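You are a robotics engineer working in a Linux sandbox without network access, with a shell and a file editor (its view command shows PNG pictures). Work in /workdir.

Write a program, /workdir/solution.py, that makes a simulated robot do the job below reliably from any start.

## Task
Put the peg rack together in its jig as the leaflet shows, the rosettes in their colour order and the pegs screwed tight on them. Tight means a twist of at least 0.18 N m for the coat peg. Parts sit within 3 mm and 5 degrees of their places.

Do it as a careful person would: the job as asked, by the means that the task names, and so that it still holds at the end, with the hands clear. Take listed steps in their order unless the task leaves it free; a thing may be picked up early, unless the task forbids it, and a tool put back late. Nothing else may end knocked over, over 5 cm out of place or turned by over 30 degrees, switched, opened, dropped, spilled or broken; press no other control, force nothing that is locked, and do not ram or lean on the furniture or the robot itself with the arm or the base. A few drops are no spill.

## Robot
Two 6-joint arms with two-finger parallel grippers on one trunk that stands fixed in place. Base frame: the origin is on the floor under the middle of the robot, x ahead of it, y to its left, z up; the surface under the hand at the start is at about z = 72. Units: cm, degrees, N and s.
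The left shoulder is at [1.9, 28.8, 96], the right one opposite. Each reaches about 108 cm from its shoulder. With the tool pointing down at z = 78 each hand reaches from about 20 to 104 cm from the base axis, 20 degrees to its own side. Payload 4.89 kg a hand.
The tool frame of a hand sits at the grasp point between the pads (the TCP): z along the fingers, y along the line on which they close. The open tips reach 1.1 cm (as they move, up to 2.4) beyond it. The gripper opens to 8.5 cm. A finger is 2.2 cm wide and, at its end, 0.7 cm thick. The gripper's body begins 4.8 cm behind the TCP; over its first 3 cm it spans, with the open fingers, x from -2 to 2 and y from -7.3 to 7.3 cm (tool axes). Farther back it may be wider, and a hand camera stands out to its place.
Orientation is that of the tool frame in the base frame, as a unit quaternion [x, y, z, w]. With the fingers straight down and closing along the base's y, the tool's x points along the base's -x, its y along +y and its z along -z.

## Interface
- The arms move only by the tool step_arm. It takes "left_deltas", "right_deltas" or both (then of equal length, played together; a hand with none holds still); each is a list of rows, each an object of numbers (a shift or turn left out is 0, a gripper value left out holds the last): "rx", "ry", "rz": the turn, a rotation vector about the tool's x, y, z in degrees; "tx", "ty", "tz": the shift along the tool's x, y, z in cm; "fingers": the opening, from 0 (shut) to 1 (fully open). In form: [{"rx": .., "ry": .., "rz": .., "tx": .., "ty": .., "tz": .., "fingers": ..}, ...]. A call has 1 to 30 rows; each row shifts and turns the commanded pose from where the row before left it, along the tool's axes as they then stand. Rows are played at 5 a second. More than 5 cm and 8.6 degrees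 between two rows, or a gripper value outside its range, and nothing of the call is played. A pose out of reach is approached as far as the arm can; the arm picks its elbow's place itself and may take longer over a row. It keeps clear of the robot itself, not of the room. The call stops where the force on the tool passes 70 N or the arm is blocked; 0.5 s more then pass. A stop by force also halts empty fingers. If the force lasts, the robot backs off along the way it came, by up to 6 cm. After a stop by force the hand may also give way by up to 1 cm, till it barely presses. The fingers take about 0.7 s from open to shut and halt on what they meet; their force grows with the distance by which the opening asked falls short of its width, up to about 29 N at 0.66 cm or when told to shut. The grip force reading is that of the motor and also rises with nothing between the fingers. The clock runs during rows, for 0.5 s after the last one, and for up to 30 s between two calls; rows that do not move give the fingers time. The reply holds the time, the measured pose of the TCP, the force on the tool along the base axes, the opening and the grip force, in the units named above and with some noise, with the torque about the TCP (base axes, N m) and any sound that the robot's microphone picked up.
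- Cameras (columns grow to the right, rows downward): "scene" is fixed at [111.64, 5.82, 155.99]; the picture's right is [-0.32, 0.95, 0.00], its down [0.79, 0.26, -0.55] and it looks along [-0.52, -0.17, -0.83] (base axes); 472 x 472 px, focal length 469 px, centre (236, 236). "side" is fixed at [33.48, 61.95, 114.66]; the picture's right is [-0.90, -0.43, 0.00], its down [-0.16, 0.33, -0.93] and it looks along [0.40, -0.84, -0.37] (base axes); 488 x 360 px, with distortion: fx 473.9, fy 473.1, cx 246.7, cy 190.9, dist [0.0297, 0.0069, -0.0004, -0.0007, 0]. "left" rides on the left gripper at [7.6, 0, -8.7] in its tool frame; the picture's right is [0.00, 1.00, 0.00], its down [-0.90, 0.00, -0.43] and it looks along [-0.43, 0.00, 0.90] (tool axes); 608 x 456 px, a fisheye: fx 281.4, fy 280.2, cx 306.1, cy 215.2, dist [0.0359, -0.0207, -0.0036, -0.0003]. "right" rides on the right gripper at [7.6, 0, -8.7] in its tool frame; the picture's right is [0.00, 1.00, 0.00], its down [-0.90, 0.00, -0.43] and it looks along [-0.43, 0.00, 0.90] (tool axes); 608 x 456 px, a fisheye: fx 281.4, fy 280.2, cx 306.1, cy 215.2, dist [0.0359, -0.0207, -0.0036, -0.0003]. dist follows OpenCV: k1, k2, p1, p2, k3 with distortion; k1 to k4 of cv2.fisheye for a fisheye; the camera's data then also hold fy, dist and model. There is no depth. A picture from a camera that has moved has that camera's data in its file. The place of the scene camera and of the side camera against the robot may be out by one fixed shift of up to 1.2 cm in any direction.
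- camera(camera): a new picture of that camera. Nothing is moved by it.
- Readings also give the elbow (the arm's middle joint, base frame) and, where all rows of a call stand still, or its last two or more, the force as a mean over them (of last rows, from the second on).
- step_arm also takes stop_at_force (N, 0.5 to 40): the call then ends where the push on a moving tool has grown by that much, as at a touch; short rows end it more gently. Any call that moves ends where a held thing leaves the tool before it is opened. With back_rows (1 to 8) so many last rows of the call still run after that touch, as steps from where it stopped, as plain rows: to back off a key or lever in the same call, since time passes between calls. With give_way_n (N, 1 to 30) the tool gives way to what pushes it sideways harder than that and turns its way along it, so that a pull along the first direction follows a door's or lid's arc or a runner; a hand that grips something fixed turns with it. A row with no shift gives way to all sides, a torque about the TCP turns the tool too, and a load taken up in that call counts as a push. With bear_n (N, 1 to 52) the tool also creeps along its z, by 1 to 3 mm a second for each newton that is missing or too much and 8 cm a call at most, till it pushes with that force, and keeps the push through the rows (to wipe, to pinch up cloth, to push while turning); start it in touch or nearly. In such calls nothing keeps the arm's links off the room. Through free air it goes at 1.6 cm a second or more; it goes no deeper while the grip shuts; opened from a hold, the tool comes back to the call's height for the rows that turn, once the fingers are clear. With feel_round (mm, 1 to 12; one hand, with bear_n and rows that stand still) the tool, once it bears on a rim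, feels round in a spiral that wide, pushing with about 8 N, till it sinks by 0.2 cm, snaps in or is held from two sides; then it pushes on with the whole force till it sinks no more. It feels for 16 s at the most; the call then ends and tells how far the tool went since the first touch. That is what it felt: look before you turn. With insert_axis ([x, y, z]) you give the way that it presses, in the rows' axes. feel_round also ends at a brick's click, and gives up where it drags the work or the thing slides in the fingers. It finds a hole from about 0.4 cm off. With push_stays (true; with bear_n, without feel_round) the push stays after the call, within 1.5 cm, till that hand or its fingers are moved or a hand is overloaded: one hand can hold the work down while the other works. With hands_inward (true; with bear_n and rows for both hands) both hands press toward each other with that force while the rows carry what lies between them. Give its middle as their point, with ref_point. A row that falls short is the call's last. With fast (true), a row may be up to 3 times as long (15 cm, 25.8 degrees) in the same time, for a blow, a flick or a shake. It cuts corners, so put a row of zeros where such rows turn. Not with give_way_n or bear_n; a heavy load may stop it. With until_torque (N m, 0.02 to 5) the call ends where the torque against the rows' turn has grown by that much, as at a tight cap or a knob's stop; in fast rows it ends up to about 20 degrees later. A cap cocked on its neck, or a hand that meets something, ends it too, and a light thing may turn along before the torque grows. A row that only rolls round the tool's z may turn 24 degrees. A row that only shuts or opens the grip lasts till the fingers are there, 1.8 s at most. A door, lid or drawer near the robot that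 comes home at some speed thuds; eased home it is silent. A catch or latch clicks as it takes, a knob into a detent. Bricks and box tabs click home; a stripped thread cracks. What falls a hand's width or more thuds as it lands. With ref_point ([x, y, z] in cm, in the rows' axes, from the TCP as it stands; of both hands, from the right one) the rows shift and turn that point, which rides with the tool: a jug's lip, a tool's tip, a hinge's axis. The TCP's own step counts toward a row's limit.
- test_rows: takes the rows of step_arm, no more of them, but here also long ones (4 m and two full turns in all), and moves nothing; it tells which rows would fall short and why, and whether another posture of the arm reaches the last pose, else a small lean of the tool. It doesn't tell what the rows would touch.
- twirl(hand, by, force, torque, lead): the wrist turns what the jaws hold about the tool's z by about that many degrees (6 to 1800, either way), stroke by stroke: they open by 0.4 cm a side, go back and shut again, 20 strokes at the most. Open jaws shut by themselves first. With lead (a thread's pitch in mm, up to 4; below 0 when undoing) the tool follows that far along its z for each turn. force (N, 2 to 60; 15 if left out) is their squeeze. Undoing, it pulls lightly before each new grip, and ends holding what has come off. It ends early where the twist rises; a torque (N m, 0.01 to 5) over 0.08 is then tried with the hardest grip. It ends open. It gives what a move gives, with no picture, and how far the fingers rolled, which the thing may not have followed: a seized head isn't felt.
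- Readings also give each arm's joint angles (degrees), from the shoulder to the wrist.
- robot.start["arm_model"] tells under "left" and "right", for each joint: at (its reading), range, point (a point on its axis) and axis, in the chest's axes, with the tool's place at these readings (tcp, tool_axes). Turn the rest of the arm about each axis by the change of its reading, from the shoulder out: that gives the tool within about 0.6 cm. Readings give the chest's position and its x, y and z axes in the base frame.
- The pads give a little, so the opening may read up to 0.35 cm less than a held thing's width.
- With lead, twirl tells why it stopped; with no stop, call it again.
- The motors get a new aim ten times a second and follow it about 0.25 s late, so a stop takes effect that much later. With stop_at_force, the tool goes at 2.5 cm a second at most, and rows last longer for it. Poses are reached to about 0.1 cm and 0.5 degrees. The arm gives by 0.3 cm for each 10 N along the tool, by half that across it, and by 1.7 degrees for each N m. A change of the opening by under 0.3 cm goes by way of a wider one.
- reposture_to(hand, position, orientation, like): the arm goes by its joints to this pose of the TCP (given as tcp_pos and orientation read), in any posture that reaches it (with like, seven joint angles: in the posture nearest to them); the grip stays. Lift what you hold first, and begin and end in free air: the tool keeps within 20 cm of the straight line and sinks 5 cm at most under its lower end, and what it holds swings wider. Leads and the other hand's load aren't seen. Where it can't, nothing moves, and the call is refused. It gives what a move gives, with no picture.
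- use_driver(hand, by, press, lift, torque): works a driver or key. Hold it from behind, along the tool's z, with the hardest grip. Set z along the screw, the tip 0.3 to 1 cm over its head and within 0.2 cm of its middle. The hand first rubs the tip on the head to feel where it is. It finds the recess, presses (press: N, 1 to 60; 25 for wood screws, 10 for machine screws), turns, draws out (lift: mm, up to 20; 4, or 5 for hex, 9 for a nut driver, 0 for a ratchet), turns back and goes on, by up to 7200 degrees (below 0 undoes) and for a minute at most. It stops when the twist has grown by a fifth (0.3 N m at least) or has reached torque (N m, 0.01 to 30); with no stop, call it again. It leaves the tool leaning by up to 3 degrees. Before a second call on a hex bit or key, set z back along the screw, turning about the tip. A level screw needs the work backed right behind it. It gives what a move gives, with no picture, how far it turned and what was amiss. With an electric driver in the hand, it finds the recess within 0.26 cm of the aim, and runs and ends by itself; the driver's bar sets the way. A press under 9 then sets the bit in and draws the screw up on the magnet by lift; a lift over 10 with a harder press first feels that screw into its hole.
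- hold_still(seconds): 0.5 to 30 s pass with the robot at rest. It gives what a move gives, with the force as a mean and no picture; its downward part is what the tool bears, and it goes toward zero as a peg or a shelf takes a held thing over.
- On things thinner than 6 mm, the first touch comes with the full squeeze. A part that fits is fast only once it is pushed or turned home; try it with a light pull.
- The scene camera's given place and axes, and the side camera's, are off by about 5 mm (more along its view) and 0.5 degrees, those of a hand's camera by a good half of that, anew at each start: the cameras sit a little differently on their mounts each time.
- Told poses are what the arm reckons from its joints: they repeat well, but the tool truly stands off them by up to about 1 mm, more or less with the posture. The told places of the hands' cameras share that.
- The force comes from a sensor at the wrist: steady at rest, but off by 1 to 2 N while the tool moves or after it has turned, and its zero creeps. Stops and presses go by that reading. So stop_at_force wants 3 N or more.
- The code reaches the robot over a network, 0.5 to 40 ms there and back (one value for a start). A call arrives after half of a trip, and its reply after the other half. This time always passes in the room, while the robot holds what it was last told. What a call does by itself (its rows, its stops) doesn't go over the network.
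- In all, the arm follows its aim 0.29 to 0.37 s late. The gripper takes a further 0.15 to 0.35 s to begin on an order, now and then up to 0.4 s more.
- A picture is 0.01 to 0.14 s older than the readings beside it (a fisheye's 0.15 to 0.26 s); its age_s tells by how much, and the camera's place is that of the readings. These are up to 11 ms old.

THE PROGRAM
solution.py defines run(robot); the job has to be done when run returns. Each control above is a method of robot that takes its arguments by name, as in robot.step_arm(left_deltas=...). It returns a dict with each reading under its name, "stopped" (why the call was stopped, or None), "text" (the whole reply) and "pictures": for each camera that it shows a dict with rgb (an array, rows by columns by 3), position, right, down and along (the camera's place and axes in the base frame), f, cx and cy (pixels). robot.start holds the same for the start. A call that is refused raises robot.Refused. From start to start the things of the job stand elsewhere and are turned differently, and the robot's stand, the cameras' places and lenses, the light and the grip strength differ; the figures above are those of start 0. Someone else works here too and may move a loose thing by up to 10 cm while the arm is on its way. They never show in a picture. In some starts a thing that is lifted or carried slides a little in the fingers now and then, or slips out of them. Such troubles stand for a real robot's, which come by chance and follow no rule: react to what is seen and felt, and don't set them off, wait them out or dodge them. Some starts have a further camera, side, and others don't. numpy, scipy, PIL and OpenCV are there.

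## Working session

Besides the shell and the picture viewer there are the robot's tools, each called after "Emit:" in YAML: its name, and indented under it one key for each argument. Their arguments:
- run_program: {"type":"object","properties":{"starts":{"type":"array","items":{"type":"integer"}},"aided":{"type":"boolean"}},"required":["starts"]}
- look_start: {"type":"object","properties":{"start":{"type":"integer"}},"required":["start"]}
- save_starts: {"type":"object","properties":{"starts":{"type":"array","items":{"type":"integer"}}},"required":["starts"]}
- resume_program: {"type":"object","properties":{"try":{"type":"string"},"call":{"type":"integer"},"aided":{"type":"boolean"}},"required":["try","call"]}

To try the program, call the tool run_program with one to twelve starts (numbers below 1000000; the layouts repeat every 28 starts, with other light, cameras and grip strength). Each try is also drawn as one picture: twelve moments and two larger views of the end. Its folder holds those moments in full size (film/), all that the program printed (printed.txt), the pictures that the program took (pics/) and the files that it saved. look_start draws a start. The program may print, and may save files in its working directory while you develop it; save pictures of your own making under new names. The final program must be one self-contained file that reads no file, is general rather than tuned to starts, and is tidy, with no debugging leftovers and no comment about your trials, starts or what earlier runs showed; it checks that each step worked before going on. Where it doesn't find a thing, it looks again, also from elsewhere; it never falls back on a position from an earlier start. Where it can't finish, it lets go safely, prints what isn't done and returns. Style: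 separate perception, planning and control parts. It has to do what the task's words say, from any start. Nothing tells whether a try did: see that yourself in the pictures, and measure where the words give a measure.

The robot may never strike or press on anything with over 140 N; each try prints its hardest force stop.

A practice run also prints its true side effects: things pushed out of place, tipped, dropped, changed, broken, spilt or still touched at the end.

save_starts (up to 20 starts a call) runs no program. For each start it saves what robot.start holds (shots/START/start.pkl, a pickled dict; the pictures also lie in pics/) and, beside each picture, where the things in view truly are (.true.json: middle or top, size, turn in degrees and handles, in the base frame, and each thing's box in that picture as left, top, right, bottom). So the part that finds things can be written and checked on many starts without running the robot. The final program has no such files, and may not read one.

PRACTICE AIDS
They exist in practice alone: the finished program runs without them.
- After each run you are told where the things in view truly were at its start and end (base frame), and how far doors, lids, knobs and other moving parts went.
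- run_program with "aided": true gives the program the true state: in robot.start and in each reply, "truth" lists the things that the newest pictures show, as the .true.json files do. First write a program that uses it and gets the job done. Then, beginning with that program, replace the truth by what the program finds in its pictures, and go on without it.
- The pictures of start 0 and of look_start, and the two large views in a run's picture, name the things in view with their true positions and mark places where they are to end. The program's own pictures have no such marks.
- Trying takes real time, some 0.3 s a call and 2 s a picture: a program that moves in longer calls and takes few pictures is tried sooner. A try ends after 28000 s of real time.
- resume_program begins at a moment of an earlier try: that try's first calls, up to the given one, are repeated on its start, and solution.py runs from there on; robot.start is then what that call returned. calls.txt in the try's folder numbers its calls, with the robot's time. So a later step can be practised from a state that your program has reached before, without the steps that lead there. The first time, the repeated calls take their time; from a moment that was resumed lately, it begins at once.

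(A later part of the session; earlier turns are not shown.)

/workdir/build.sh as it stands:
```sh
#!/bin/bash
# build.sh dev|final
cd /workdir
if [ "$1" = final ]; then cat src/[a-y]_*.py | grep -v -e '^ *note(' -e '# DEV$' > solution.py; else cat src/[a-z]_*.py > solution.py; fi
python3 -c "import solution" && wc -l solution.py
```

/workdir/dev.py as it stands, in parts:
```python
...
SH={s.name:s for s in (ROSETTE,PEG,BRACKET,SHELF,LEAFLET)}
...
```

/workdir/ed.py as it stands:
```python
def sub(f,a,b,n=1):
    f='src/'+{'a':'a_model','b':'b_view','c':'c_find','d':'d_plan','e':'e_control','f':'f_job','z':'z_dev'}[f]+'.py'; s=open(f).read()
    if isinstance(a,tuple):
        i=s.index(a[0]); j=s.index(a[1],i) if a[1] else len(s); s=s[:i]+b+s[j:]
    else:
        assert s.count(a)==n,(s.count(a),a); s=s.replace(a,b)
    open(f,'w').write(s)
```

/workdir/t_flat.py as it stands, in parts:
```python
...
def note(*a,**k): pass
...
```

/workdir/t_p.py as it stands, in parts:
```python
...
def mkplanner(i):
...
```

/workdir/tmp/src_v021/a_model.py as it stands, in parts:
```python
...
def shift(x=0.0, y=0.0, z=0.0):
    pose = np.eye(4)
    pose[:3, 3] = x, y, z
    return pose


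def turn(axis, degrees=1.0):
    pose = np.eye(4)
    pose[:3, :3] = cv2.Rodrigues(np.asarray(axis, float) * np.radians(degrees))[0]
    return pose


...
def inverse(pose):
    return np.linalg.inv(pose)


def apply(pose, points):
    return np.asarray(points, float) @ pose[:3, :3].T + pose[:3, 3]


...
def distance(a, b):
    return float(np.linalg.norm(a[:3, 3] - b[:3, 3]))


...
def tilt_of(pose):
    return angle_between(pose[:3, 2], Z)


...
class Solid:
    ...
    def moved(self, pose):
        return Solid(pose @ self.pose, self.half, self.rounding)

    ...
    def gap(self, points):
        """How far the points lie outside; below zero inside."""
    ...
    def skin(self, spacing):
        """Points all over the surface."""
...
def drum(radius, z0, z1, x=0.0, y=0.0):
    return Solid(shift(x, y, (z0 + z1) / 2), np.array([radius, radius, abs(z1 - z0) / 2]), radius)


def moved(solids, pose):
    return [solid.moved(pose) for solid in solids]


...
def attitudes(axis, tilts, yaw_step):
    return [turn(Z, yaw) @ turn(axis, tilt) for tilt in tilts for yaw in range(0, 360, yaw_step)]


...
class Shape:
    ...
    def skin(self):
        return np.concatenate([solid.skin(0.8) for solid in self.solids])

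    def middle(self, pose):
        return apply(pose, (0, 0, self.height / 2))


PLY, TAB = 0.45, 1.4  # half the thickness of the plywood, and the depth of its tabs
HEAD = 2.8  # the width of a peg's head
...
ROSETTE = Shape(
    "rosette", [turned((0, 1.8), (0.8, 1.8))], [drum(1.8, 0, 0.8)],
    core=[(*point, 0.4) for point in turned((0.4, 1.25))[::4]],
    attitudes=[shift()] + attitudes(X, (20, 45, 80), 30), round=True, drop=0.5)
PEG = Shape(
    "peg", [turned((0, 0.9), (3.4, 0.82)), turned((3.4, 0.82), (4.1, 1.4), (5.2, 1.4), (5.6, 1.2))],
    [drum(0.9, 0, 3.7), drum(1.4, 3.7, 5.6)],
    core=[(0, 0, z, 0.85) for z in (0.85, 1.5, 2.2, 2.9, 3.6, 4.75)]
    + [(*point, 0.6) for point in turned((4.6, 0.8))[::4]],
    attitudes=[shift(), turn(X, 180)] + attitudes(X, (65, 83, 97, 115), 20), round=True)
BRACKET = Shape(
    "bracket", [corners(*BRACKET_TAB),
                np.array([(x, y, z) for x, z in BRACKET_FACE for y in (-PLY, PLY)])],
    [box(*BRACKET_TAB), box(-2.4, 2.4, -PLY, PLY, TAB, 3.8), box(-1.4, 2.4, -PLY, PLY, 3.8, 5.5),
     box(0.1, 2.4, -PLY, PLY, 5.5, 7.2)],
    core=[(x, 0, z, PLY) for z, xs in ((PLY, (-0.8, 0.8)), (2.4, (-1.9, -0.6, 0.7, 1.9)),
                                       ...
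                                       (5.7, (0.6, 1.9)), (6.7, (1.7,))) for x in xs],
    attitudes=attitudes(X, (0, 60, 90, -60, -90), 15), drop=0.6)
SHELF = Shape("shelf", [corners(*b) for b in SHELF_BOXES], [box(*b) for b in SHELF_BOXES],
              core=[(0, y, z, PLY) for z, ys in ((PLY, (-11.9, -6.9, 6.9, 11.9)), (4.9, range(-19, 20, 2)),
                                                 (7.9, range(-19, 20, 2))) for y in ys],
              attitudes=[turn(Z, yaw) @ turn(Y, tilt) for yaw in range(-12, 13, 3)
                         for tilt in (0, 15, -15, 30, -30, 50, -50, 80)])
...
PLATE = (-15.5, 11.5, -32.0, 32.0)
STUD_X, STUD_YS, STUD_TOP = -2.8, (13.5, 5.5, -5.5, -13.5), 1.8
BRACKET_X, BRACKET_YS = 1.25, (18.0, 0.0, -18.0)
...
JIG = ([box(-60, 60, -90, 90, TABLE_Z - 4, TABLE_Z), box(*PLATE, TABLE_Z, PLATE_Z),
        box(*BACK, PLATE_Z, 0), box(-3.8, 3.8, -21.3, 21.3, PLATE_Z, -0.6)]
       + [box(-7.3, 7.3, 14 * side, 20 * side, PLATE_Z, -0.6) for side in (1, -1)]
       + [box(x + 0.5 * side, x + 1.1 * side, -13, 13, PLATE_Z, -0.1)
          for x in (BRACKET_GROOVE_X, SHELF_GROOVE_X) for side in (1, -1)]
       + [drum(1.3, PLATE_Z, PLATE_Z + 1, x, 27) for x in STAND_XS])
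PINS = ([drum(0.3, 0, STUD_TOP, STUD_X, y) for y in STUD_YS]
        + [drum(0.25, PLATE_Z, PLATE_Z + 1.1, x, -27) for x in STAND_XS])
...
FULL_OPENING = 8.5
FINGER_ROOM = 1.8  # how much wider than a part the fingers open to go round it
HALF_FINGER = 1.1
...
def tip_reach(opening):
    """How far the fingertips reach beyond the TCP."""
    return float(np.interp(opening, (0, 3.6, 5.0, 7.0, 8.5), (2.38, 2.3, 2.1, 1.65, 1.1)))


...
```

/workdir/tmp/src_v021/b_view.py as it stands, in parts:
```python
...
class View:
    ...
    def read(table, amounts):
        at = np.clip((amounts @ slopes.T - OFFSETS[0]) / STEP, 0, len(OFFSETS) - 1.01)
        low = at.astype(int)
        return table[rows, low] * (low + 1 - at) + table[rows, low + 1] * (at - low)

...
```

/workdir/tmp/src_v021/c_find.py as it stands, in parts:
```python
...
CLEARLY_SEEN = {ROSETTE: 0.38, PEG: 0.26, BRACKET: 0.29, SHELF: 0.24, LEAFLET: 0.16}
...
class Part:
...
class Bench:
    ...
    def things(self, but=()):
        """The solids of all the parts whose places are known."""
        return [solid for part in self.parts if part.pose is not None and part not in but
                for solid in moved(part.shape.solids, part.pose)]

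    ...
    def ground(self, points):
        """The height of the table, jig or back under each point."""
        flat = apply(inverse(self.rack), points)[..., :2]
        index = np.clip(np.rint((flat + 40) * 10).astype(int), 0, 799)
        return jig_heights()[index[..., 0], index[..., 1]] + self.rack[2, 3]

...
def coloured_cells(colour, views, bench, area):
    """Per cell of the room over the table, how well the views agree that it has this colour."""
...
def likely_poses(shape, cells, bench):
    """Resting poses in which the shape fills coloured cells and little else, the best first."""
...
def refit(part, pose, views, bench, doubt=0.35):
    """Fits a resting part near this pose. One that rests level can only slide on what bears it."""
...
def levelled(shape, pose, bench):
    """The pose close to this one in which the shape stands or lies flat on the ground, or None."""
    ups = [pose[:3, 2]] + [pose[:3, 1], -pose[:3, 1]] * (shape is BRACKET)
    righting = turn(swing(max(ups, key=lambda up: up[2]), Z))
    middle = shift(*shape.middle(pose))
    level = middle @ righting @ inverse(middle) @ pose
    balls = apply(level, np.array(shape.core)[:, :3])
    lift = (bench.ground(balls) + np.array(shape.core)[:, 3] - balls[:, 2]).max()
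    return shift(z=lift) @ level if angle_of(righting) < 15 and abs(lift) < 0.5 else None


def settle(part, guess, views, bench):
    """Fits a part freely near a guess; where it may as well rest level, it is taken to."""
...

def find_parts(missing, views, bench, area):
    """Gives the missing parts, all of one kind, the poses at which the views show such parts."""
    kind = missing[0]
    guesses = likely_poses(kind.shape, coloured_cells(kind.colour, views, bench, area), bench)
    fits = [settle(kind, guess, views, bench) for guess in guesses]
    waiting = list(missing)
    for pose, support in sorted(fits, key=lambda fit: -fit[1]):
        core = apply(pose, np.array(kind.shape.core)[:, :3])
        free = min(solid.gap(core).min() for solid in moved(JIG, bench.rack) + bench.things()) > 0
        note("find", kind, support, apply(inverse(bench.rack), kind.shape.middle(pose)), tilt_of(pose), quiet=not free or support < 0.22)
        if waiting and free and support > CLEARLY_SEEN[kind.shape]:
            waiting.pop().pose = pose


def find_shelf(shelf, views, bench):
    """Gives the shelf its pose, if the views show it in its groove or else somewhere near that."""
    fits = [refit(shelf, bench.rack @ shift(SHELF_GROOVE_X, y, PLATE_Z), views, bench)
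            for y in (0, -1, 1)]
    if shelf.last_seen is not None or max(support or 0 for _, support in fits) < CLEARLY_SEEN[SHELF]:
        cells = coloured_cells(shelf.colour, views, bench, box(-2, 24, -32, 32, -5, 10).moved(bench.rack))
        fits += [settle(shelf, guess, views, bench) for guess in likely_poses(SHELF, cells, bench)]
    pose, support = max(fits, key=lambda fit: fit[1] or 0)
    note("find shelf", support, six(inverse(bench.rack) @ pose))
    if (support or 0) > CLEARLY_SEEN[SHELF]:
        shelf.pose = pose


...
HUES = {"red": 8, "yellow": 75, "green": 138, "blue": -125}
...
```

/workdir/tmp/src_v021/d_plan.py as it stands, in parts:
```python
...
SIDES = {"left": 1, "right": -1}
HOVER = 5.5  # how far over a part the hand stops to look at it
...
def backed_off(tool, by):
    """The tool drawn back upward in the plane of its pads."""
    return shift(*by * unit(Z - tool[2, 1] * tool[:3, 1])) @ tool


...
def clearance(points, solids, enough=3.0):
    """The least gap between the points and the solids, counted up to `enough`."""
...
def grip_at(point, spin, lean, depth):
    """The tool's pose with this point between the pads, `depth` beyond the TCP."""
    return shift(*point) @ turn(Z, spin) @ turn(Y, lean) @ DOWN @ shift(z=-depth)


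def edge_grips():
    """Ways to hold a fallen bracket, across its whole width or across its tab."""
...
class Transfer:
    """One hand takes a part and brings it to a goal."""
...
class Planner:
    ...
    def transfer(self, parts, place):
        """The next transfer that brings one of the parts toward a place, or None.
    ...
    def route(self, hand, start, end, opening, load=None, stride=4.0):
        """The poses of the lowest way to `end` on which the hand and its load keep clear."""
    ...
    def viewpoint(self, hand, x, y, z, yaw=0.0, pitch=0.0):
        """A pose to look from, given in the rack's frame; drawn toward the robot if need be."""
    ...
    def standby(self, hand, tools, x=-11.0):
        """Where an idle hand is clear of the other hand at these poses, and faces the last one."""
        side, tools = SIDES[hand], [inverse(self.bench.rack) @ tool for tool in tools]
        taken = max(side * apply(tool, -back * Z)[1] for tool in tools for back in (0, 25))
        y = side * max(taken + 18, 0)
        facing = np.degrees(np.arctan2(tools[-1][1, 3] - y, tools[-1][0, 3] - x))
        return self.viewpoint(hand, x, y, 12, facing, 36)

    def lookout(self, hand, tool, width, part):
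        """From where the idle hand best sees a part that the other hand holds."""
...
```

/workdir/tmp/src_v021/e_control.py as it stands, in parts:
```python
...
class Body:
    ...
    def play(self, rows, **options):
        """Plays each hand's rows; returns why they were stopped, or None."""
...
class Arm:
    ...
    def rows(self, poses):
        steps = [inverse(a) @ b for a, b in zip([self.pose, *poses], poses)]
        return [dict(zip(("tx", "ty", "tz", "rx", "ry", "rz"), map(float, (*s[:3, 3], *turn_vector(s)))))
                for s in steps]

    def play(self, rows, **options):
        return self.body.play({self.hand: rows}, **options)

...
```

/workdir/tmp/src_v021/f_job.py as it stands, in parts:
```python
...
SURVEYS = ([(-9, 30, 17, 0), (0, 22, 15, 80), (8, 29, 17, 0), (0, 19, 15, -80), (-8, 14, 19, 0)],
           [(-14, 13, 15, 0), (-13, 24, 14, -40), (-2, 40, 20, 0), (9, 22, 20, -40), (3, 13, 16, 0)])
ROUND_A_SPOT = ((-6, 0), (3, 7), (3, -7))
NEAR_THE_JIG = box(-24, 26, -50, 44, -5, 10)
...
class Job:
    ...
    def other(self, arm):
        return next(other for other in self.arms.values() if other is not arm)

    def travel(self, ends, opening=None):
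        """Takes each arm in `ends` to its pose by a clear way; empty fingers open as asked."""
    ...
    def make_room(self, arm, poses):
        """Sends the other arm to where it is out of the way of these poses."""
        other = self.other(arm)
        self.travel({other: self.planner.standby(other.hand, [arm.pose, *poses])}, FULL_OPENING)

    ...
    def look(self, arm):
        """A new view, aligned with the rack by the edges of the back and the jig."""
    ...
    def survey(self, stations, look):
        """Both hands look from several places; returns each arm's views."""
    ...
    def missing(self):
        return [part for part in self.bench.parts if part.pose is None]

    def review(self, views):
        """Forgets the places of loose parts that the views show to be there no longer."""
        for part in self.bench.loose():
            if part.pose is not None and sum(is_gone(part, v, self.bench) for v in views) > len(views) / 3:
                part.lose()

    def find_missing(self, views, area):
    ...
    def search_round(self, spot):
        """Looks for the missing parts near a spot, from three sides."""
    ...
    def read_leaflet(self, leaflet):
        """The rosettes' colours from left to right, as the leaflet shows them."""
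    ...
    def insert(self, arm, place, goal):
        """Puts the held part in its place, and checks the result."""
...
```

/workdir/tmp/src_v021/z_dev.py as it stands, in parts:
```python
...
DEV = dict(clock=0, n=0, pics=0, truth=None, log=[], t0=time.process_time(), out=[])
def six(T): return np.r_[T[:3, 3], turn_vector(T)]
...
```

View /workdir/tmp/o.png

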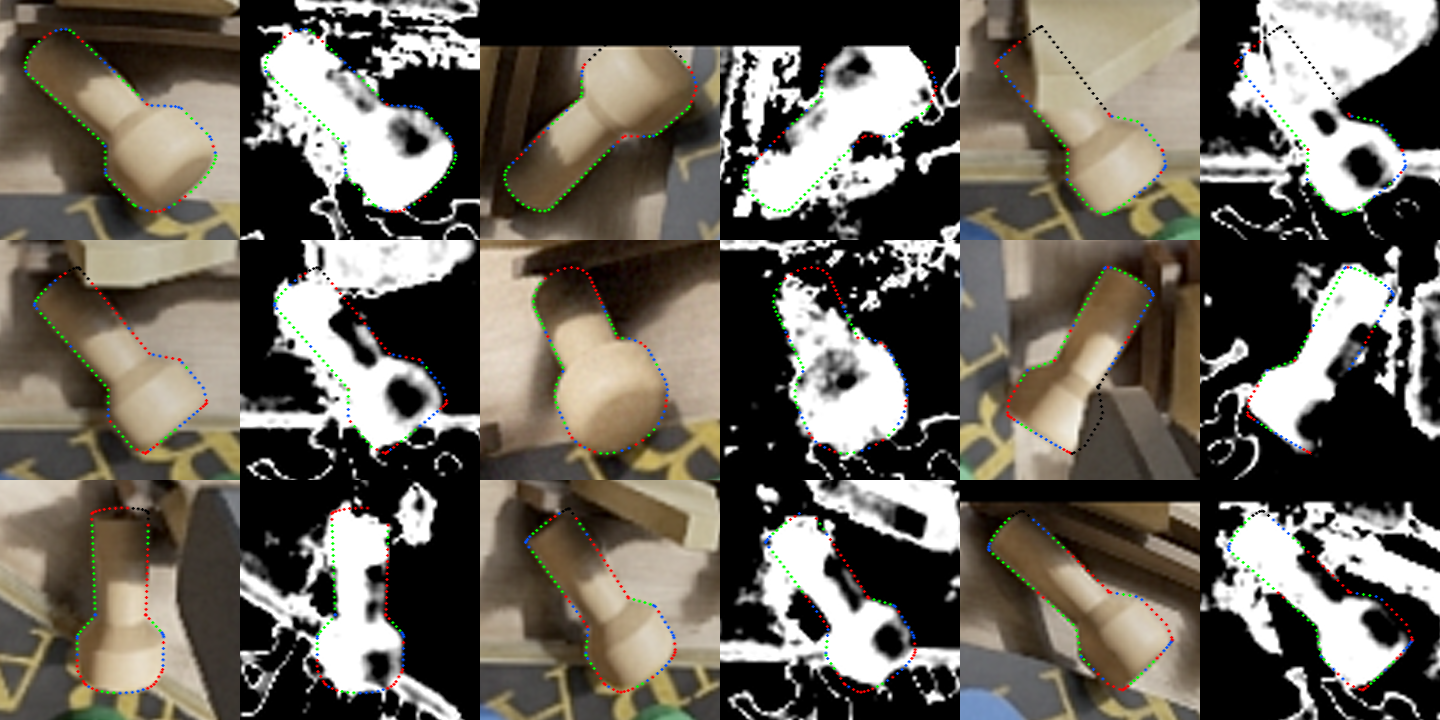

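```bash
cd /workdir && cat ed.py t_flat.py && cat > tmp/e1.py <<'E'
from ed import sub
sub('a','''    attitudes=attitudes(X, (0, 60, 90, -60, -90), 15), drop=0.6)''',
'''    attitudes=attitudes(X, (0, 60, 90, -60, -90), 15) + attitudes(Y, [90], 15)
    + [flat @ turn(Z, prop) for flat in attitudes(X, (90, -90), 15) for prop in (28, -28)],
    drop=0.6)''')
sub('c','''    ups = [pose[:3, 2]] + [pose[:3, 1], -pose[:3, 1]] * (shape is BRACKET)''',
'''    ups = [pose[:3, 2]] + [pose[:3, 1], -pose[:3, 1], -pose[:3, 0]] * (shape is BRACKET)''')
sub('c',('def find_parts(','def find_shelf('),'''def find_parts(missing, views, bench, area):
    """Gives the missing parts, all of one kind, the poses at which the views show such parts.

    A doubtful sighting only marks a spot for a closer look.
    """
    kind = missing[0]
    guesses = likely_poses(kind.shape, coloured_cells(kind.colour, views, bench, area), bench)
    fits = [settle(kind, guess, views, bench) for guess in guesses]
    waiting = list(missing)
    for pose, support in sorted(fits, key=lambda fit: -fit[1]):
        core = apply(pose, np.array(kind.shape.core)[:, :3])
        free = min(solid.gap(core).min() for solid in moved(JIG, bench.rack) + bench.things()) > 0
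        note("find", kind, support, apply(inverse(bench.rack), kind.shape.middle(pose)), tilt_of(pose), quiet=not free or support < 0.2)
        if waiting and free and support > CLEARLY_SEEN[kind.shape]:
            waiting.pop().found_at(pose)
        elif waiting and free and support > 0.75 * CLEARLY_SEEN[kind.shape]:
            waiting.pop().last_seen = kind.shape.middle(pose)
            break


''')
E
cat ed.py | head -20
```

```text
def sub(f,a,b,n=1):
    f='src/'+{'a':'a_model','b':'b_view','c':'c_find','d':'d_plan','e':'e_control','f':'f_job','z':'z_dev'}[f]+'.py'; s=open(f).read()
    if isinstance(a,tuple):
        i=s.index(a[0]); j=s.index(a[1],i) if a[1] else len(s); s=s[:i]+b+s[j:]
    else:
        assert s.count(a)==n,(s.count(a),a); s=s.replace(a,b)
    open(f,'w').write(s)
exec(open('t_p.py').read().split("if __name__")[0])
def note(*a,**k): pass
s,b,pl=mkplanner(15)
L=logof('018_start211'); e=[e for e in L if sum(p[3] for p in e['parts'])==8][0]
rng=np.random.default_rng(int(sys.argv[1]))
for trial in range(8):
  b,_=entry(e); pl.bench=b
  p=[p for p in b.parts if p.shape is BRACKET][trial%3]
  while 1:
    P=b.rack@shift(rng.uniform(-12,6),rng.uniform(-26,26),0)@turn(Z,rng.uniform(0,360))@turn(X,rng.choice([90,-90]))@shift(z=-3.6)
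    sk=apply(P,BRACKET.skin); P=shift(z=b.ground(sk).max()-sk[:,2].min())@P
    if clearance(apply(P,BRACKET.skin),b.things(but=[p]))>0 and abs(BRACKET.middle(P)[2]-b.ground(BRACKET.middle(P)))<.5: break
  p.pose=P; print('at',apply(inverse(b.rack),p.middle),P[:2,2])
  for k in range(3):
    t=time.time(); tr=pl.transfer([p],b.rack@shift(BRACKET_X,18,-TAB))
    if tr is None: print('  none',time.time()-t); break
    f=lambda T:(np.int32(np.round(apply(inverse(b.rack)@T,tr.grip[:3,3]))).tolist(),round(180-tilt_of(T@tr.grip)))
    print('  ',round(pl.cost,1),tr.hand,tr.width,f(p.pose),f(tr.goal),round(time.time()-t)); p.pose=tr.goal
    if tr.final: break
def sub(f,a,b,n=1):
    f='src/'+{'a':'a_model','b':'b_view','c':'c_find','d':'d_plan','e':'e_control','f':'f_job','z':'z_dev'}[f]+'.py'; s=open(f).read()
    if isinstance(a,tuple):
        i=s.index(a[0]); j=s.index(a[1],i) if a[1] else len(s); s=s[:i]+b+s[j:]
    else:
        assert s.count(a)==n,(s.count(a),a); s=s.replace(a,b)
    open(f,'w').write(s)
```

```bash
cd /workdir && sed -i 's/waiting.pop().found_at(pose)/waiting.pop().pose = pose/' tmp/e1.py && cat >> tmp/e1.py <<'E'
sub('f',('    def search_round(self, spot):','    def read_leaflet('),'''    def search_round(self, spot, height):
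        """Looks for the missing parts near a spot, from three sides."""
        x, y, _ = apply(inverse(self.bench.rack), spot)
        arm = self.arms["left" if spot[1] > 0 else "right"]
        stations = [self.planner.viewpoint(arm.hand, x + dx, y + dy, height) for dx, dy in ROUND_A_SPOT]
        self.make_room(arm, stations)
        views = []
        for station in stations:
            self.travel({arm: station}, FULL_OPENING)
            views.append(self.look(arm))
        self.review(views)
        self.find_missing(views, drum(17, -5, 10, x, y).moved(self.bench.rack))

    def follow_clues(self):
        """Looks wherever a missing part was last seen, and again from nearer if that leaves doubt."""
        for height in (14, 10):
            for part in self.missing():
                spot, part.last_seen = part.last_seen, None
                if part.pose is None and spot is not None:
                    self.search_round(spot, height)
        for part in self.bench.parts:
            part.last_seen = None

    def search(self, wanted):
        """Looks for parts that have got lost and for the wanted ones; returns those of them found."""
        lost = [part for part in self.missing() if part.last_seen is not None]
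        self.follow_clues()
        for stations in SURVEYS[::-1]:
            if any(part.pose is None for part in lost) or all(part.pose is None for part in wanted):
                views = [view for own in self.survey(stations, self.look).values() for view in own]
                self.find_missing(views, NEAR_THE_JIG.moved(self.bench.rack))
                self.follow_clues()
        return [part for part in wanted if part.pose is not None]

''')
sub('f','''rows[arm.hand][0]["fingers"] = opening / FULL_OPENING''','''rows[arm.hand][0].update(fingers_row(opening))''')
sub('e','''        return self.play([{"fingers": min(opening / FULL_OPENING, 1.0)}, *then])''','''        return self.play([fingers_row(opening), *then])''')
sub('e','''[{}, {"fingers": opening / FULL_OPENING}])''','''[{}, fingers_row(opening)])''')
sub('e','''class Body:
''','''def fingers_row(opening):
    return {"fingers": min(opening / FULL_OPENING, 1.0)}


class Body:
''')
sub('f','''        pose, support = refit(part, part.pose, [view], self.bench, 0.2)
''','''        pose, support = refit(part, part.pose, [view], self.bench, 0.2)
        if (support or 0) < FAINTLY_SEEN:
            pose, support = refit(part, part.pose, [view, self.look(self.other(arm))], self.bench, 0.2)
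''')
sub('f','if (support or 0) < 0.18 or distance(pose','if (support or 0) < FAINTLY_SEEN or distance(pose')
sub('c','''LEAFLET: 0.16}
''','''LEAFLET: 0.16}
FAINTLY_SEEN = 0.18  # enough to confirm a part where it is expected
''')
sub('d',('def edge_grips():','@dataclass\nclass Transfer'),'''def edge_grips():
    """Ways to hold a bracket by its edges, across its whole width or across its tab."""
    found = []
    for face, roll, lean, reach in itertools.product((0, 180), (0, 180), range(0, 136, 15), (0.15, 0.35, 0.8)):
        out, up = HALF_FINGER * np.cos(np.radians(lean)), HALF_FINGER * np.sin(np.radians(lean))
        spots = [(4.8, (0, abs(out) - reach, TAB - 0.25 + up)),
                 (2.6, (0, abs(out) - reach, TAB - 0.25 - up - max(out, 0)))]
        for width, spot in spots[:1 + (lean >= 30)]:
            grip = grip_at(spot, 90, lean, tip_reach(width))
            found.append((3 - reach, width, turn(Z, face) @ grip @ turn(Z, roll)))
    return found


def end_grips(middle, length, sides, reaches):
    """Ways to hold a lying part by its two ends, coming at it from these sides."""
    return [(3.5 - reach, length, shift(*middle) @ turn(Z, side + 90) @ turn(X, 90)
             @ grip_at((0, 0, 0), roll, 0, tip_reach(length) - reach))
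            for side, roll, reach in itertools.product(sides, (0, 180), reaches)]


def grips(shape, pose):
    """Ways to hold a part at this pose: their cost, their width, and the tool's pose on the part."""
    if shape is BRACKET:
        by_faces = [(abs(lean) / 30, 2 * PLY, grip_at((0.8, 0, 5.2), spin, lean, 1.2))
                    for spin in (0, 180) for lean in range(-90, 91, 15)]
        by_faces += [(2, 2 * PLY, grip_at((-0.6, 0, 3.8), spin, lean, 1.2))
                     for spin in (0, 180) for lean in range(-60, 61, 15)]
        by_ends = end_grips((1.2, 0, 3.6), shape.height, range(0, 360, 15), (0.1, 0.35))
        return by_faces + edge_grips() + by_ends * (tilt_of(pose) > 45)
    if shape is SHELF:
        return [(abs(y) / 3, 2 * PLY, grip_at((0, y, 6.6), spin, lean, 1.0))
                for y in (0, 2.6, -2.6, 4, -4, 6, -6) for spin in (90, -90) for lean in range(-48, 49, 12)]
    if shape is ROSETTE:
        width, height, depths = 3.6, 0.4, (1.55, 2.05, 2.5)
    else:
        width, height, depths = HEAD, 4.65, (1.0, 1.3, 1.55, 1.8)
    if tilt_of(pose) < 8:
        ways = itertools.product(range(0, 360, 15), (0, 20, -20, 35, -35), depths[:1 if shape is PEG else 3])
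        return [(depth - depths[0] + abs(lean) / 30, width, grip_at((0, 0, height), spin, lean, depth))
                for spin, lean, depth in ways]
    top = np.degrees(np.arctan2(pose[2, 1], pose[2, 0]))  # the side of the part that faces up
    ways = [(askew != 0, top + askew + roll, lean)
            for askew, roll, lean in itertools.product((0, 25, -25), (0, 180), range(-80, 81, 10))]
    found = [(1.5 * askew + depth - depths[0], width, grip_at((0, 0, height), spin, lean, depth))
             for (askew, spin, lean), depth in itertools.product(ways, depths)]
    if shape is PEG:
        found += [(2.5 + askew, SHANK, grip_at((0, 0, 1.9), spin, lean, 1.7))
                  for askew, spin, lean in ways if abs(lean) >= 70]
        found += end_grips((0, 0, 2.8), shape.height, (top, top + 20, top - 20), (0.5, 0.9))
    return found


''')
sub('a','''HEAD = 2.8  # the width of a peg's head''','''HEAD, SHANK = 2.8, 1.75  # the widths of a peg''')
sub('d','''            options += [(total, Transfer(''','''            if shape is ROSETTE:  # rather kept as it was turned
                totals += np.linalg.norm(ends[:, :3, 0] - pose[:3, 0], axis=1)
            options += [(total, Transfer(''')
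sub('d','''        return max((self.standby(hand, [tool], x - back) for back in (0, 5, 12)), key=merit)''',
'''        return max((self.standby(hand, [tool], max(x - back, PLATE[0])) for back in (0, 5, 12)), key=merit)''')
E
PYTHONPATH=$PYTHONPATH:. python3 tmp/e1.py && ./build.sh dev && cat t_p.py
```

```text
1801 solution.py
exec(open('dev.py').read())
def mkplanner(i):
    s=pickle.load(open(f'shots/{i}/start.pkl','rb')); T=truth(i)
    c=[np.array(t['centre'][:2])-({'red':1,'yellow':-11,'blue':-5,'green':7}[t['name'].split()[0]],27) for t in T if 'rosette' in t['name']][0]
    b=Bench(shift(*c,74.7),[p for p in tparts(T) if p.shape in (PEG,)])
    b.parts+=[Part(SHELF,'wood',b.rack@shift(9.8,0,-1.8)),Part(LEAFLET,'paper',b.rack@shift(13,5,-1.97)@turn(Y,22))]+[Part(BRACKET,'ply',b.rack@shift(-12,y,-1.8)@turn(Z,-90)) for y in (0,9,-9)]+[Part(ROSETTE,c,b.rack@shift(x,27,-.8)) for c,x in {'red':1,'yellow':-11,'blue':-5,'green':7}.items()]
    P=pickle.load(open('tmp/lf.pkl','rb'))[i]
    if P is not None: [p for p in b.parts if p.shape is LEAFLET][0].pose=P
    chest=pose_of(s['chest position'],s['chest axes'])
    return s,b,Planner({h:Chain(s['arm_model'][h],chest) for h in SIDES},b)
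if __name__=='__main__':
  for i in map(int,sys.argv[1:]):
    s,b,pl=mkplanner(i); rack=b.rack
    V=[View(p) if n in('scene','side') else mk2(p) for n,p in s['pictures'].items()]; print('L',i,rack[:2,3])
    places=[(ROSETTE,c,rack@shift(STUD_X,y)) for c,y in zip(HUES,STUD_YS)][::-1]+[(PEG,'peg',rack@shift(STUD_X,y,.8)) for y in STUD_YS]+[(BRACKET,'ply',rack@shift(BRACKET_X,y,-TAB)) for y in BRACKET_YS]+[(SHELF,'wood',rack@shift(SHELF_X,0,-TAB))]
    for sh,c,pose in places:
        for k in range(3):
            t=time.time(); P=[p for p in b.loose() if p.shape is sh and p.colour==c]
            if not P: break
            tr=pl.transfer(P,pose); cost=pl.cost; p=tr.part if tr else P[0]
            if tr is None: print('  NONE',p,six(inverse(rack)@p.pose)); break
            f=lambda T:np.int32(np.round(six(inverse(rack)@T@tr.grip@DOWN)))
            if cost>3 or len(sys.argv)<4: print(' ',p,round(cost,1),tr.hand,tr.final,f(p.pose),f(tr.goal),round(time.time()-t,1))
            oh=[h for h in SIDES if h!=tr.hand][0]
            try: pl.standby(oh,[p.pose@tr.grip,tr.goal@tr.grip]); p.pose=shift(z=3)@tr.goal; lo=six(inverse(rack)@pl.lookout(oh,p.pose@tr.grip,tr.width,p))[:3]; len(sys.argv)<3 and print("      lookout",lo)
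            except Trouble as e: print('  STANDBY',e)
            p.pose=tr.goal
            if tr.final: p.fitted=True; break
```

```bash
cd /workdir && python3 - <<'E'
import sys; sys.path.insert(0,'.')
from ed import sub
sub('d','self.standby(hand, [tool], max(x - back, PLATE[0]))','self.standby(hand, [tool], x - back)')
E
cat > t_mc.py <<'E'
# t_mc.py kind seed0 seed1 : planner coverage for fallen parts
exec(open('t_p.py').read().split("if __name__")[0])
def note(*a,**k): pass
kind=sys.argv[1]; shape=SH[kind]
def case(seed):
  rng=np.random.default_rng(seed); lay=rng.integers(28)
  s,b,pl=mkplanner(lay); rack=b.rack
  for c,y in zip(HUES,STUD_YS):
    p=[p for p in b.parts if p.colour==c][0]
    if shape is not ROSETTE or c in('blue','green'): p.pose=rack@shift(STUD_X,y); p.fitted=True
  pegs=[p for p in b.parts if p.shape is PEG]
  if shape is not ROSETTE:
    b.parts=[p for p in b.parts if p not in pegs]+[Part(PEG,'peg',rack@shift(STUD_X,y,.8),True) for y in STUD_YS]
  p={PEG:b.parts[-1],BRACKET:[p for p in b.parts if p.shape is BRACKET][0],ROSETTE:[p for p in b.parts if p.colour=='yellow'][0]}[shape]; p.fitted=False
  if shape is BRACKET:
    for q,y in zip([q for q in b.parts if q.shape is BRACKET and q is not p],BRACKET_YS): q.pose=rack@shift(BRACKET_X,y,-TAB); q.fitted=True
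  place=rack@{PEG:shift(STUD_X,-13.5,.8),BRACKET:shift(BRACKET_X,-18,-TAB),ROSETTE:shift(STUD_X,5.5)}[shape]
  com={PEG:(0,0,3.4),BRACKET:(.45,0,3.2),ROSETTE:(0,0,.4)}[shape]; sk=np.concatenate([s.skin(.3) for s in shape.solids])-com
  while 1:
    x,y=(rng.uniform(-19,10),rng.uniform(-40,12)) if shape is PEG else (rng.uniform(-18,6),rng.uniform(-24,24)) if shape is BRACKET else (rng.uniform(-14,10),rng.uniform(-14,36))
    A=rack@shift(x,y,0)@turn(Z,rng.uniform(0,360)); F=turn(X,rng.choice([90,-90])*(shape is not ROSETTE))
    best=None
    for a,c in itertools.product(range(-42,43,3),[0] if shape is PEG else range(-42,43,3)):
        P=A@turn((a,c,0))@F; q=apply(P,sk); h=(b.ground(q)-q[:,2]).max()
        if best is None or h<best[0]-1e-6: best=(h,P,a,c)
    P=shift(z=best[0])@best[1]@shift(*-np.array(com))
    if max(map(abs,best[2:]))<42 and clearance(apply(P,shape.skin),b.things(but=[p])+moved(PINS,rack))>0: break
  p.pose=P; return lay,b,pl,p,place
if __name__=='__main__':
 for seed in range(int(sys.argv[2]),int(sys.argv[3])):
  lay,b,pl,p,place=case(seed); out=f'{seed} L{lay} {np.round(apply(inverse(b.rack),p.middle),1)} z{np.round(p.pose[:3,2],1)} up{np.round(p.pose[2,:3],1)}'; ok='FAIL'
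  for k in range(4):
    t=time.time(); tr=pl.transfer([p],place)
    if tr is None: out+=f' none {time.time()-t:.0f}s'; break
    out+=f' | {pl.cost:.1f} {tr.hand[0]} w{tr.width} {180-tilt_of(p.pose@tr.grip):.0f}>{180-tilt_of(tr.goal@tr.grip):.0f} {time.time()-t:.0f}s'
    oh=[h for h in SIDES if h!=tr.hand][0]
    try:
        a=p.pose@tr.grip; pl.standby(oh,[a,tr.goal@tr.grip]); pl.route(tr.hand,pl.viewpoint(tr.hand,-9,20*SIDES[tr.hand],15),backed_off(a,HOVER),tr.width+FINGER_ROOM)
        p.pose=backed_off(a,3.5)@inverse(tr.grip); pl.route(tr.hand,p.pose@tr.grip,shift(z=3)@tr.goal@tr.grip,tr.width,p)
        p.pose=shift(z=3)@tr.goal; pl.lookout(oh,p.pose@tr.grip,tr.width,p)
    except Trouble as e: out+=f' TROUBLE {e} {six(inverse(b.rack)@tr.goal@tr.grip)[:3]}'; break
    p.pose=tr.goal
    if tr.final: ok='ok'; break
  print(ok,' '.join(out.split()),flush=True)
E
export OMP_NUM_THREADS=1; (timeout 560 python3 t_mc.py peg 0 40 > tmp/mc_peg.txt 2>&1 &) ; timeout 560 python3 t_mc.py bracket 0 30 > tmp/mc_br.txt 2>&1; sleep 5; cat tmp/mc_peg.txt tmp/mc_br.txt | cut -c1-190
```

```text
ok 0 L23 [-11.1 -38.5 -1.4] z[-0.1 1. 0.1] up[ 0. -1. 0.1] | 6.1 r w2.8 44>40 2s | 0.1 r w2.8 0>0 0s
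ok 1 L13 [ 8.4 -33. -0.8] z[0.3 0.9 0.4] up[ 0. -0.9 0.4] | 5.8 r w2.8 9>60 6s | 0.1 r w2.8 0>0 0s
FAIL 2 L23 [-10.7 2.8 0.9] z[ 0.5 -0.8 0. ] up[0. 1. 0.] none 34s
ok 3 L22 [-16.3 -18. -1. ] z[0.1 0.9 0.3] up[0. 1. 0.3] | 6.0 r w2.8 12>60 2s | 0.0 r w2.8 0>0 0s
ok 4 L20 [ -1.9 -20.6 1. ] z[0.9 0.3 0.3] up[ 0. -1. 0.3] | 5.6 r w2.8 15>60 4s | 0.0 r w2.8 0>0 0s
ok 5 L18 [ 5. -13.1 1.2] z[-1. -0.2 0.2] up[ 0. -1. 0.2] | 6.1 r w2.8 38>40 4s | -0.1 r w2.8 0>0 0s
ok 6 L12 [ -8.6 -20.4 0. ] z[-0.7 -0.7 -0.2] up[ 0. -1. -0.2] | 7.0 r w2.8 29>70 3s | 0.0 r w2.8 0>0 0s
ok 7 L26 [-10.3 6. 1. ] z[ 0. -1. 0.2] up[0. 1. 0.2] | 10.6 r w2.8 11>70 26s | 0.0 r w2.8 0>0 0s
ok 8 L20 [ 10.2 -23.3 -0.6] z[-0.9 -0.2 0.2] up[0. 1. 0.2] | 6.4 r w2.8 28>50 9s | 0.1 r w2.8 0>0 0s
ok 9 L11 [-18.2 -16.7 -1.4] z[-0.1 -1. 0.1] up[ 0. -1. 0.1] | 9.7 r w2.8 4>3 41s | 5.5 r w2.8 43>40 2s | 0.0 r w2.8 0>0 0s
ok 10 L21 [ -3.6 -33.1 -1. ] z[-0.9 0.4 0.3] up[0. 1. 0.3] | 5.1 r w2.8 32>40 2s | 0.2 r w2.8 0>0 0s
ok 11 L3 [-14.5 7.7 0.2] z[-0.4 0.9 -0.2] up[ 0. -1. -0.2] | 14.0 r w5.6 23>7 42s | 5.5 r w2.8 43>40 4s | 0.0 r w2.8 0>0 0s
ok 12 L17 [ 7.9 -29.9 -0.5] z[ 0.9 -0.4 0.1] up[0. 1. 0.1] | 5.7 r w2.8 34>50 2s | 0.2 r w2.8 0>0 0s
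ok 13 L25 [6.4 2.2 1.2] z[-1. -0.1 0.2] up[ 0. -1. 0.2] | 6.6 r w2.8 21>60 2s | -0.1 r w2.8 0>0 0s
FAIL 14 L4 [-9. -3.8 0.3] z[ 0.7 0.6 -0.3] up[ 0. -1. -0.3] none 51s
ok 15 L26 [ 4.8 -22.6 0.3] z[-0.3 0.9 0.4] up[ 0. -0.9 0.4] | 12.2 r w1.75 14>3 43s | 6.2 r w2.8 23>60 3s | 0.0 r w2.8 0>0 0s
ok 16 L15 [ -6. -34.8 -1.4] z[-0.8 -0.6 0.1] up[ 0. -1. 0.1] | 7.6 r w2.8 24>60 15s | 0.1 r w2.8 0>0 0s
ok 17 L20 [-12.5 -19.4 -0.5] z[-0.4 -0.9 0.1] up[ 0. -1. 0.1] | 6.1 r w2.8 44>40 3s | 0.0 r w2.8 0>0 0s
ok 18 L25 [ -4.7 -33.4 -1.2] z[-0.9 -0.4 -0.1] up[ 0. -1. -0.1] | 11.9 r w5.6 3>8 39s | 5.5 r w2.8 43>40 2s | 0.0 r w2.8 0>0 0s
ok 19 L16 [-10.2 7.1 0.6] z[ 0.4 0.9 -0.1] up[ 0. -1. -0.1] | 15.0 r w5.6 6>7 49s | 5.5 r w2.8 43>40 2s | 0.0 r w2.8 0>0 0s
ok 0 L23 [-12. -21.7 -1.3] z[-0.1 1. 0. ] up[ 0. -1. 0.] | 7.3 r w4.8 30>60 1s
ok 1 L13 [ 4.5 -16.6 0.5] z[0.3 0.9 0. ] up[ 0. -1. 0.] | 18.7 r w2.6 15>15 22s | 6.6 r w4.8 45>45 1s
ok 2 L23 [-11. 14.5 -0.2] z[ 0.6 -0.8 0.2] up[-0.3 0.9 0.2] | 16.2 l w4.8 18>15 17s | 9.9 l w4.8 45>45 2s | 1.3 r w0.9 0>0 0s
FAIL 3 L22 [-12.1 15. -0.3] z[-0.5 0.8 -0.3] up[ 0.2 1. -0.3] | 11.4 l w4.8 46>60 3s TROUBLE the right hand finds no place to look from [-13.59 -9. 1.37]
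ok 4 L20 [-6.3 23. 0.1] z[-0.5 0.9 -0.1] up[-0.1 -1. -0.1] | 10.0 l w4.8 51>45 2s | 1.2 r w0.9 0>0 0s
ok 5 L18 [-16.1 -5.5 -1.5] z[0.5 0.8 0.1] up[-0.2 1. 0.1] | 17.0 l w2.6 11>0 18s | 9.9 l w4.8 45>45 2s | 0.9 r w0.9 0>0 0s
ok 6 L12 [-9.7 -6.9 -0.1] z[-0.7 -0.7 0.3] up[ 0.3 -0.9 0.3] | 18.6 l w7.2 15>15 18s | 8.8 r w4.8 30>60 1s
ok 7 L26 [ 3.1 12.9 0.5] z[-1. 0.2 0. ] up[ 0. -1. 0.] | 19.2 l w2.6 15>15 17s | 8.3 r w4.8 30>60 1s
ok 8 L20 [ 5.2 -8.4 0.5] z[-1. -0.2 0. ] up[0. 1. 0.] | 19.6 r w4.8 15>15 21s | 10.2 l w4.8 45>45 2s | 0.6 r w0.9 0>0 0s
ok 9 L11 [-10.8 5.5 0.4] z[1. 0.2 0. ] up[ 0. -1. 0.] | 16.1 l w4.8 0>0 18s | 9.9 l w4.8 45>45 2s | 1.2 r w0.9 0>0 0s
ok 10 L21 [-13.6 15.7 -0.3] z[-0.8 0.6 -0.1] up[-0.3 -0.9 -0.1] | 8.0 r w4.8 53>45 1s
ok 11 L3 [-15. 20.7 -1.3] z[-0.4 0.9 0. ] up[ 0. -1. 0.] | 10.0 l w4.8 45>45 2s | 1.2 r w0.9 0>0 0s
FAIL 12 L17 [ 4.9 -15.5 0.5] z[ 0.9 -0.4 0. ] up[0. 1. 0.] | 16.9 r w4.8 15>15 18s | 10.0 r w4.8 45>45 2s TROUBLE the left hand finds no place to look from [-13.93 -9. 1.63]
ok 13 L25 [-15.6 21.4 -1.3] z[ 0.6 -0.8 0.2] up[-0.2 -1. 0.2] | 6.8 r w4.8 37>45 0s
ok 14 L4 [-9.3 10.3 0.5] z[0.8 0.6 0. ] up[ 0. -1. 0.] | 16.0 l w2.6 0>0 22s | 9.9 l w4.8 45>45 2s | 1.2 r w0.9 0>0 0s
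FAIL 15 L26 [ 1. -7.2 0.5] z[-0.3 1. 0. ] up[ 0. -1. 0.] none 17s
ok 16 L15 [ -7.7 -20.1 -0.1] z[-0.8 -0.6 -0.3] up[-0.2 -1. -0.3] | 7.0 r w4.8 46>60 1s
ok 17 L20 [-14.1 2.2 -0.2] z[-0.6 -0.7 -0.4] up[-0.4 -0.9 -0.4] | 9.5 r w4.8 55>60 5s
FAIL 18 L25 [5.9 3.2 0.5] z[ 0.8 -0.6 0. ] up[ 0. -1. 0.] none 18s
ok 19 L16 [ 3.9 -11.4 0.5] z[ 0.4 -0.9 0. ] up[0. 1. 0.] | 19.3 l w2.6 0>0 19s | 9.9 l w4.8 45>45 2s | 1.3 r w0.9 0>0 0s
ok 20 L24 [ -6.6 -17.7 0.2] z[-0.1 1. -0.1] up[-0.4 0.9 -0.1] | 16.0 r w4.8 27>15 23s | 10.2 l w4.8 45>45 2s | 0.6 r w0.9 0>0 0s
FAIL 21 L8 [-2.6 22.5 -0.3] z[-0.5 -0.8 0.3] up[-0.1 -1. 0.3] none 18s
FAIL 22 L21 [-13.3 -19.2 -1.3] z[-0.8 0.6 0. ] up[0. 1. 0.] | 10.4 l w4.8 30>60 3s TROUBLE the right hand finds no place to look from [-14.04 -9. 1.37]
ok 23 L1 [ -9.1 -20.7 -0.6] z[0.3 1. 0. ] up[-0.3 1. 0. ] | 12.4 r w4.8 35>60 3s | 1.3 r w0.9 0>0 0s
FAIL 24 L10 [-7.9 4. -0.4] z[-0. 1. 0.] up[-0.4 0.9 0. ] | 21.0 r w7.2 9>15 19s | 13.8 l w4.8 45>45 3s TROUBLE the right hand finds no place to look from [-13.93 -9. 1.63]
ok 25 L14 [-17.4 -13.7 -1.6] z[0.7 0.7 0.1] up[-0.1 1. 0.1] | 8.8 r w4.8 39>45 2s | 0.6 r w0.9 0>0 0s
ok 26 L24 [-12.7 -20.2 -1.3] z[-1. 0.2 0. ] up[0. 1. 0.] | 10.7 l w4.8 45>45 3s | 0.6 r w0.9 0>0 0s
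ok 27 L0 [-10.6 -18.8 -0.7] z[-0.9 -0.4 -0.2] up[-0.1 -1. -0.2] | 6.5 r w4.8 39>60 1s
ok 28 L18 [ 2.7 13.1 0.5] z[-0.2 1. 0. ] up[ 0. -1. 0.] | 20.2 l w2.6 0>0 18s | 8.8 l w4.8 60>30 1s
FAIL 29 L26 [-5.4 0.5 0.5] z[1. 0.1 0. ] up[0. 1. 0.] | 15.8 l w2.6 0>0 19s | 9.9 l w4.8 45>45 2s TROUBLE the right hand finds no place to look from [-13.93 9. 1.63]
```

```bash
cd /workdir && python3 - <<'E'
import sys; sys.path.insert(0,'.')
from ed import sub
sub('d','self.standby(hand, [tool], x - back)','self.standby(hand, [tool], max(x - back, PLATE[0]))')
E
cat > drop.py <<'E'

# ---- practice: the fingers open once on the way ----
DROPS = WHICH
_travel, _play, _pick, _fill = Job.travel, Body.play, Arm.pick, Job.fill
def _rng(body): return DEV.setdefault("rng", np.random.default_rng(int(body.robot.start["pictures"]["scene"]["rgb"].sum())))
def _due(part): return DROPS.get(part.shape.name, 0) > 0 and part not in DEV.setdefault("dropped", [])
def _arm(arm, part, at): DROPS[part.shape.name] -= 1; DEV["dropped"].append(part); DEV["drop"] = (arm.hand, at)
def travel(self, ends, opening=None):
    for arm in ends:
        if arm.load and distance(arm.pose, ends[arm]) > 3 and _due(arm.load): _arm(arm, arm.load, _rng(self.body).random())
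    return _travel(self, ends, opening)
def pick(self, part, grip, width):
    if _due(part) and _rng(self.body).random() < .35: _arm(self, part, None)
    return _pick(self, part, grip, width)
def play(self, rows, **k):
    if DEV.get("drop") and self.arms[DEV["drop"][0]].load:
        hand, at = DEV.pop("drop"); R = rows[hand]; i = 1 if at is None else int(at * max(1, len(R) - 4))
        R[i]["fingers"] = (self.arms[hand].width + .8) / 8.5; R[:] = R[:i + 3] + [{"tx": 0.001} for _ in range(4)]; R[-2]["fingers"] = 0
        note("DROP", self.arms[hand].load, "lift" if at is None else i, len(R))
    return _play(self, rows, **k)
def fill(self, place):
    if place.shape.name in DROPS:
        try: _fill(self, place)
        except Trouble as t: print("SKIP", t)
Job.travel, Body.play, Arm.pick, Job.fill = travel, play, pick, fill
E
export OMP_NUM_THREADS=1; (for s in 3 22; do python3 t_mc.py bracket $s $((s+1)); done > tmp/x1.txt &) ; python3 t_p.py 13 6 | cut -c1-150; cat tmp/x1.txt
```

```text
L 13 [83.5 -3. ]
  blue rosette 5.6 left False [-5 27  1  0  0  0] [1 3 2 0 0 0] 14.2
  blue rosette 1.5 right True [1 3 2 0 0 0] [ -3 -14   2   0   0   0] 0.4
  green rosette 2.1 left True [  7  27   1   0   0 -30] [ -3  -6   2   0   0 -30] 0.6
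  yellow rosette 0.4 left True [-11  27   1   0   0   0] [-3  6  2  0  0  0] 0.1
  red rosette 0.1 left True [ 1 27  1  0  0  0] [-3 14  2  0  0  0] 0.1
  peg 4.1 right False [-11 -22   4   0   0   0] [ -8 -10   4   0   0   0] 38.3
  peg 0.9 left True [ -8 -10   4   0   0   0] [-3 14  6  0  0  0] 1.1
  peg 1.0 right True [-12 -30   4   0   0   0] [-3  6  6  0  0  0] 0.4
  peg 1.1 right True [ 10 -24   4   0   0 -45] [-3 -6  6  0  0  0] 0.3
  peg 7.7 right False [ 12 -37   0   9  -9  90] [ -7 -25   3  36  63 -52] 15.3
  peg 0.0 right True [ -8 -24   4   0   0   0] [ -3 -14   6   0   0   0] 0.0
  bracket 0.6 left True [-12   8   5   0   0 -90] [ 2 18  5  0  0  0] 0.1
  bracket 1.1 right True [-12  -1   5   0   0 -90] [2 0 5 0 0 0] 0.1
  bracket 0.6 right True [-12 -10   5   0   0 -90] [  2 -18   5   0   0   0] 0.0
  shelf 4.5 right True [ 10  -5   6  28  28 -87] [  4  -5   6  28  28 -87] 2.1
L 6 [63.5  7. ]
  blue rosette 1.2 left True [-5 27  1  0  0  0] [ -3 -14   2   0   0   0] 0.1
  green rosette 1.0 left True [  7  27   1   0   0 -30] [ -3  -6   2   0   0 -30] 0.1
  yellow rosette 0.4 left True [-11  27   1   0   0   0] [-3  6  2  0  0  0] 0.1
  red rosette 0.1 left True [ 1 27  1  0  0  0] [-3 14  2  0  0  0] 0.1
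  peg 1.1 right True [-15 -21   4   0   0   0] [-3 14  6  0  0  0] 0.1
  peg 0.9 right True [ -8 -26   4   0   0   0] [-3  6  6  0  0  0] 0.1
  peg 0.6 right True [  8 -31   4   0   0   0] [-3 -6  6  0  0  0] 0.1
  peg 0.3 right True [-16 -33   3   0   0   0] [ -3 -14   6   0   0   0] 0.0
  bracket 0.6 left True [-12   8   5   0   0 -90] [ 2 18  5  0  0  0] 0.1
  bracket 0.8 right True [-12  -1   5   0   0 -90] [2 0 5 0 0 0] 0.1
  bracket 0.6 right True [-12 -10   5   0   0 -90] [  2 -18   5   0   0   0] 0.0
  shelf 2.1 left True [10  3  6  0  0 90] [ 4  3  6  0  0 90] 0.6
ok 3 L22 [-12.1 15. -0.3] z[-0.5 0.8 -0.3] up[ 0.2 1. -0.3] | 11.4 l w4.8 46>60 5s | 0.6 r w0.9 0>0 0s
ok 22 L21 [-13.3 -19.2 -1.3] z[-0.8 0.6 0. ] up[0. 1. 0.] | 10.4 l w4.8 30>60 4s | 0.6 r w0.9 0>0 0s
```

```bash
cd /workdir && export OMP_NUM_THREADS=1; python3 -m cProfile -s cumtime t_mc.py peg 9 10 | head -32 | cut -c1-150
```

```text
ok 9 L11 [-18.2 -16.7 -1.4] z[-0.1 -1. 0.1] up[ 0. -1. 0.1] | 9.7 r w2.8 4>3 52s | 5.5 r w2.8 43>40 2s | 0.0 r w2.8 0>0 0s
         34530582 function calls (34515307 primitive calls) in 54.988 seconds

   Ordered by: cumulative time

   ncalls  tottime  percall  cumtime  percall filename:lineno(function)
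    410/1    0.007    0.000   55.204   55.204 {built-in method builtins.exec}
        1    0.001    0.001   55.204   55.204 t_mc.py:1(<module>)
        3    0.150    0.050   54.368   18.123 d_plan.py:239(transfer)
       56    1.599    0.029   54.162    0.967 d_plan.py:205(_best)
       56    0.175    0.003   49.762    0.889 d_plan.py:89(cheapest)
   148216    0.082    0.000   48.893    0.000 d_plan.py:222(surcharge)
   157843    0.512    0.000   48.754    0.000 d_plan.py:216(risk)
     8219    0.072    0.000   47.865    0.006 d_plan.py:190(risk)
    25601   11.637    0.000   38.725    0.002 d_plan.py:80(clearance)
     8219    0.054    0.000   38.305    0.005 d_plan.py:179(gaps)
   835376    9.006    0.000   16.417    0.000 a_model.py:108(gap)
  3419084   12.063    0.000   12.063    0.000 {method 'reduce' of 'numpy.ufunc' objects}
   835376    0.304    0.000    9.375    0.000 {method 'all' of 'numpy.ndarray' objects}
   839740    0.193    0.000    9.079    0.000 _methods.py:66(_all)
     2636    0.434    0.000    7.970    0.003 d_plan.py:32(solve)
   919473    2.249    0.000    3.943    0.000 _linalg.py:2623(norm)
    98332    1.129    0.000    3.714    0.000 numeric.py:1556(cross)
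    22228    1.180    0.000    3.684    0.000 d_plan.py:23(forward)
    57678    0.258    0.000    2.610    0.000 a_model.py:78(angle_between)
   294996    0.611    0.000    2.342    0.000 numeric.py:1482(moveaxis)
    21400    0.056    0.000    2.120    0.000 a_model.py:82(swing)
   836402    2.030    0.000    2.030    0.000 a_model.py:105(local)
   876605    0.309    0.000    1.793    0.000 {method 'max' of 'numpy.ndarray' objects}
   171807    0.502    0.000    1.700    0.000 a_model.py:33(turn)
    36278    0.018    0.000    1.623    0.000 a_model.py:87(tilt_of)
   876605    0.182    0.000    1.484    0.000 _methods.py:41(_amax)
```

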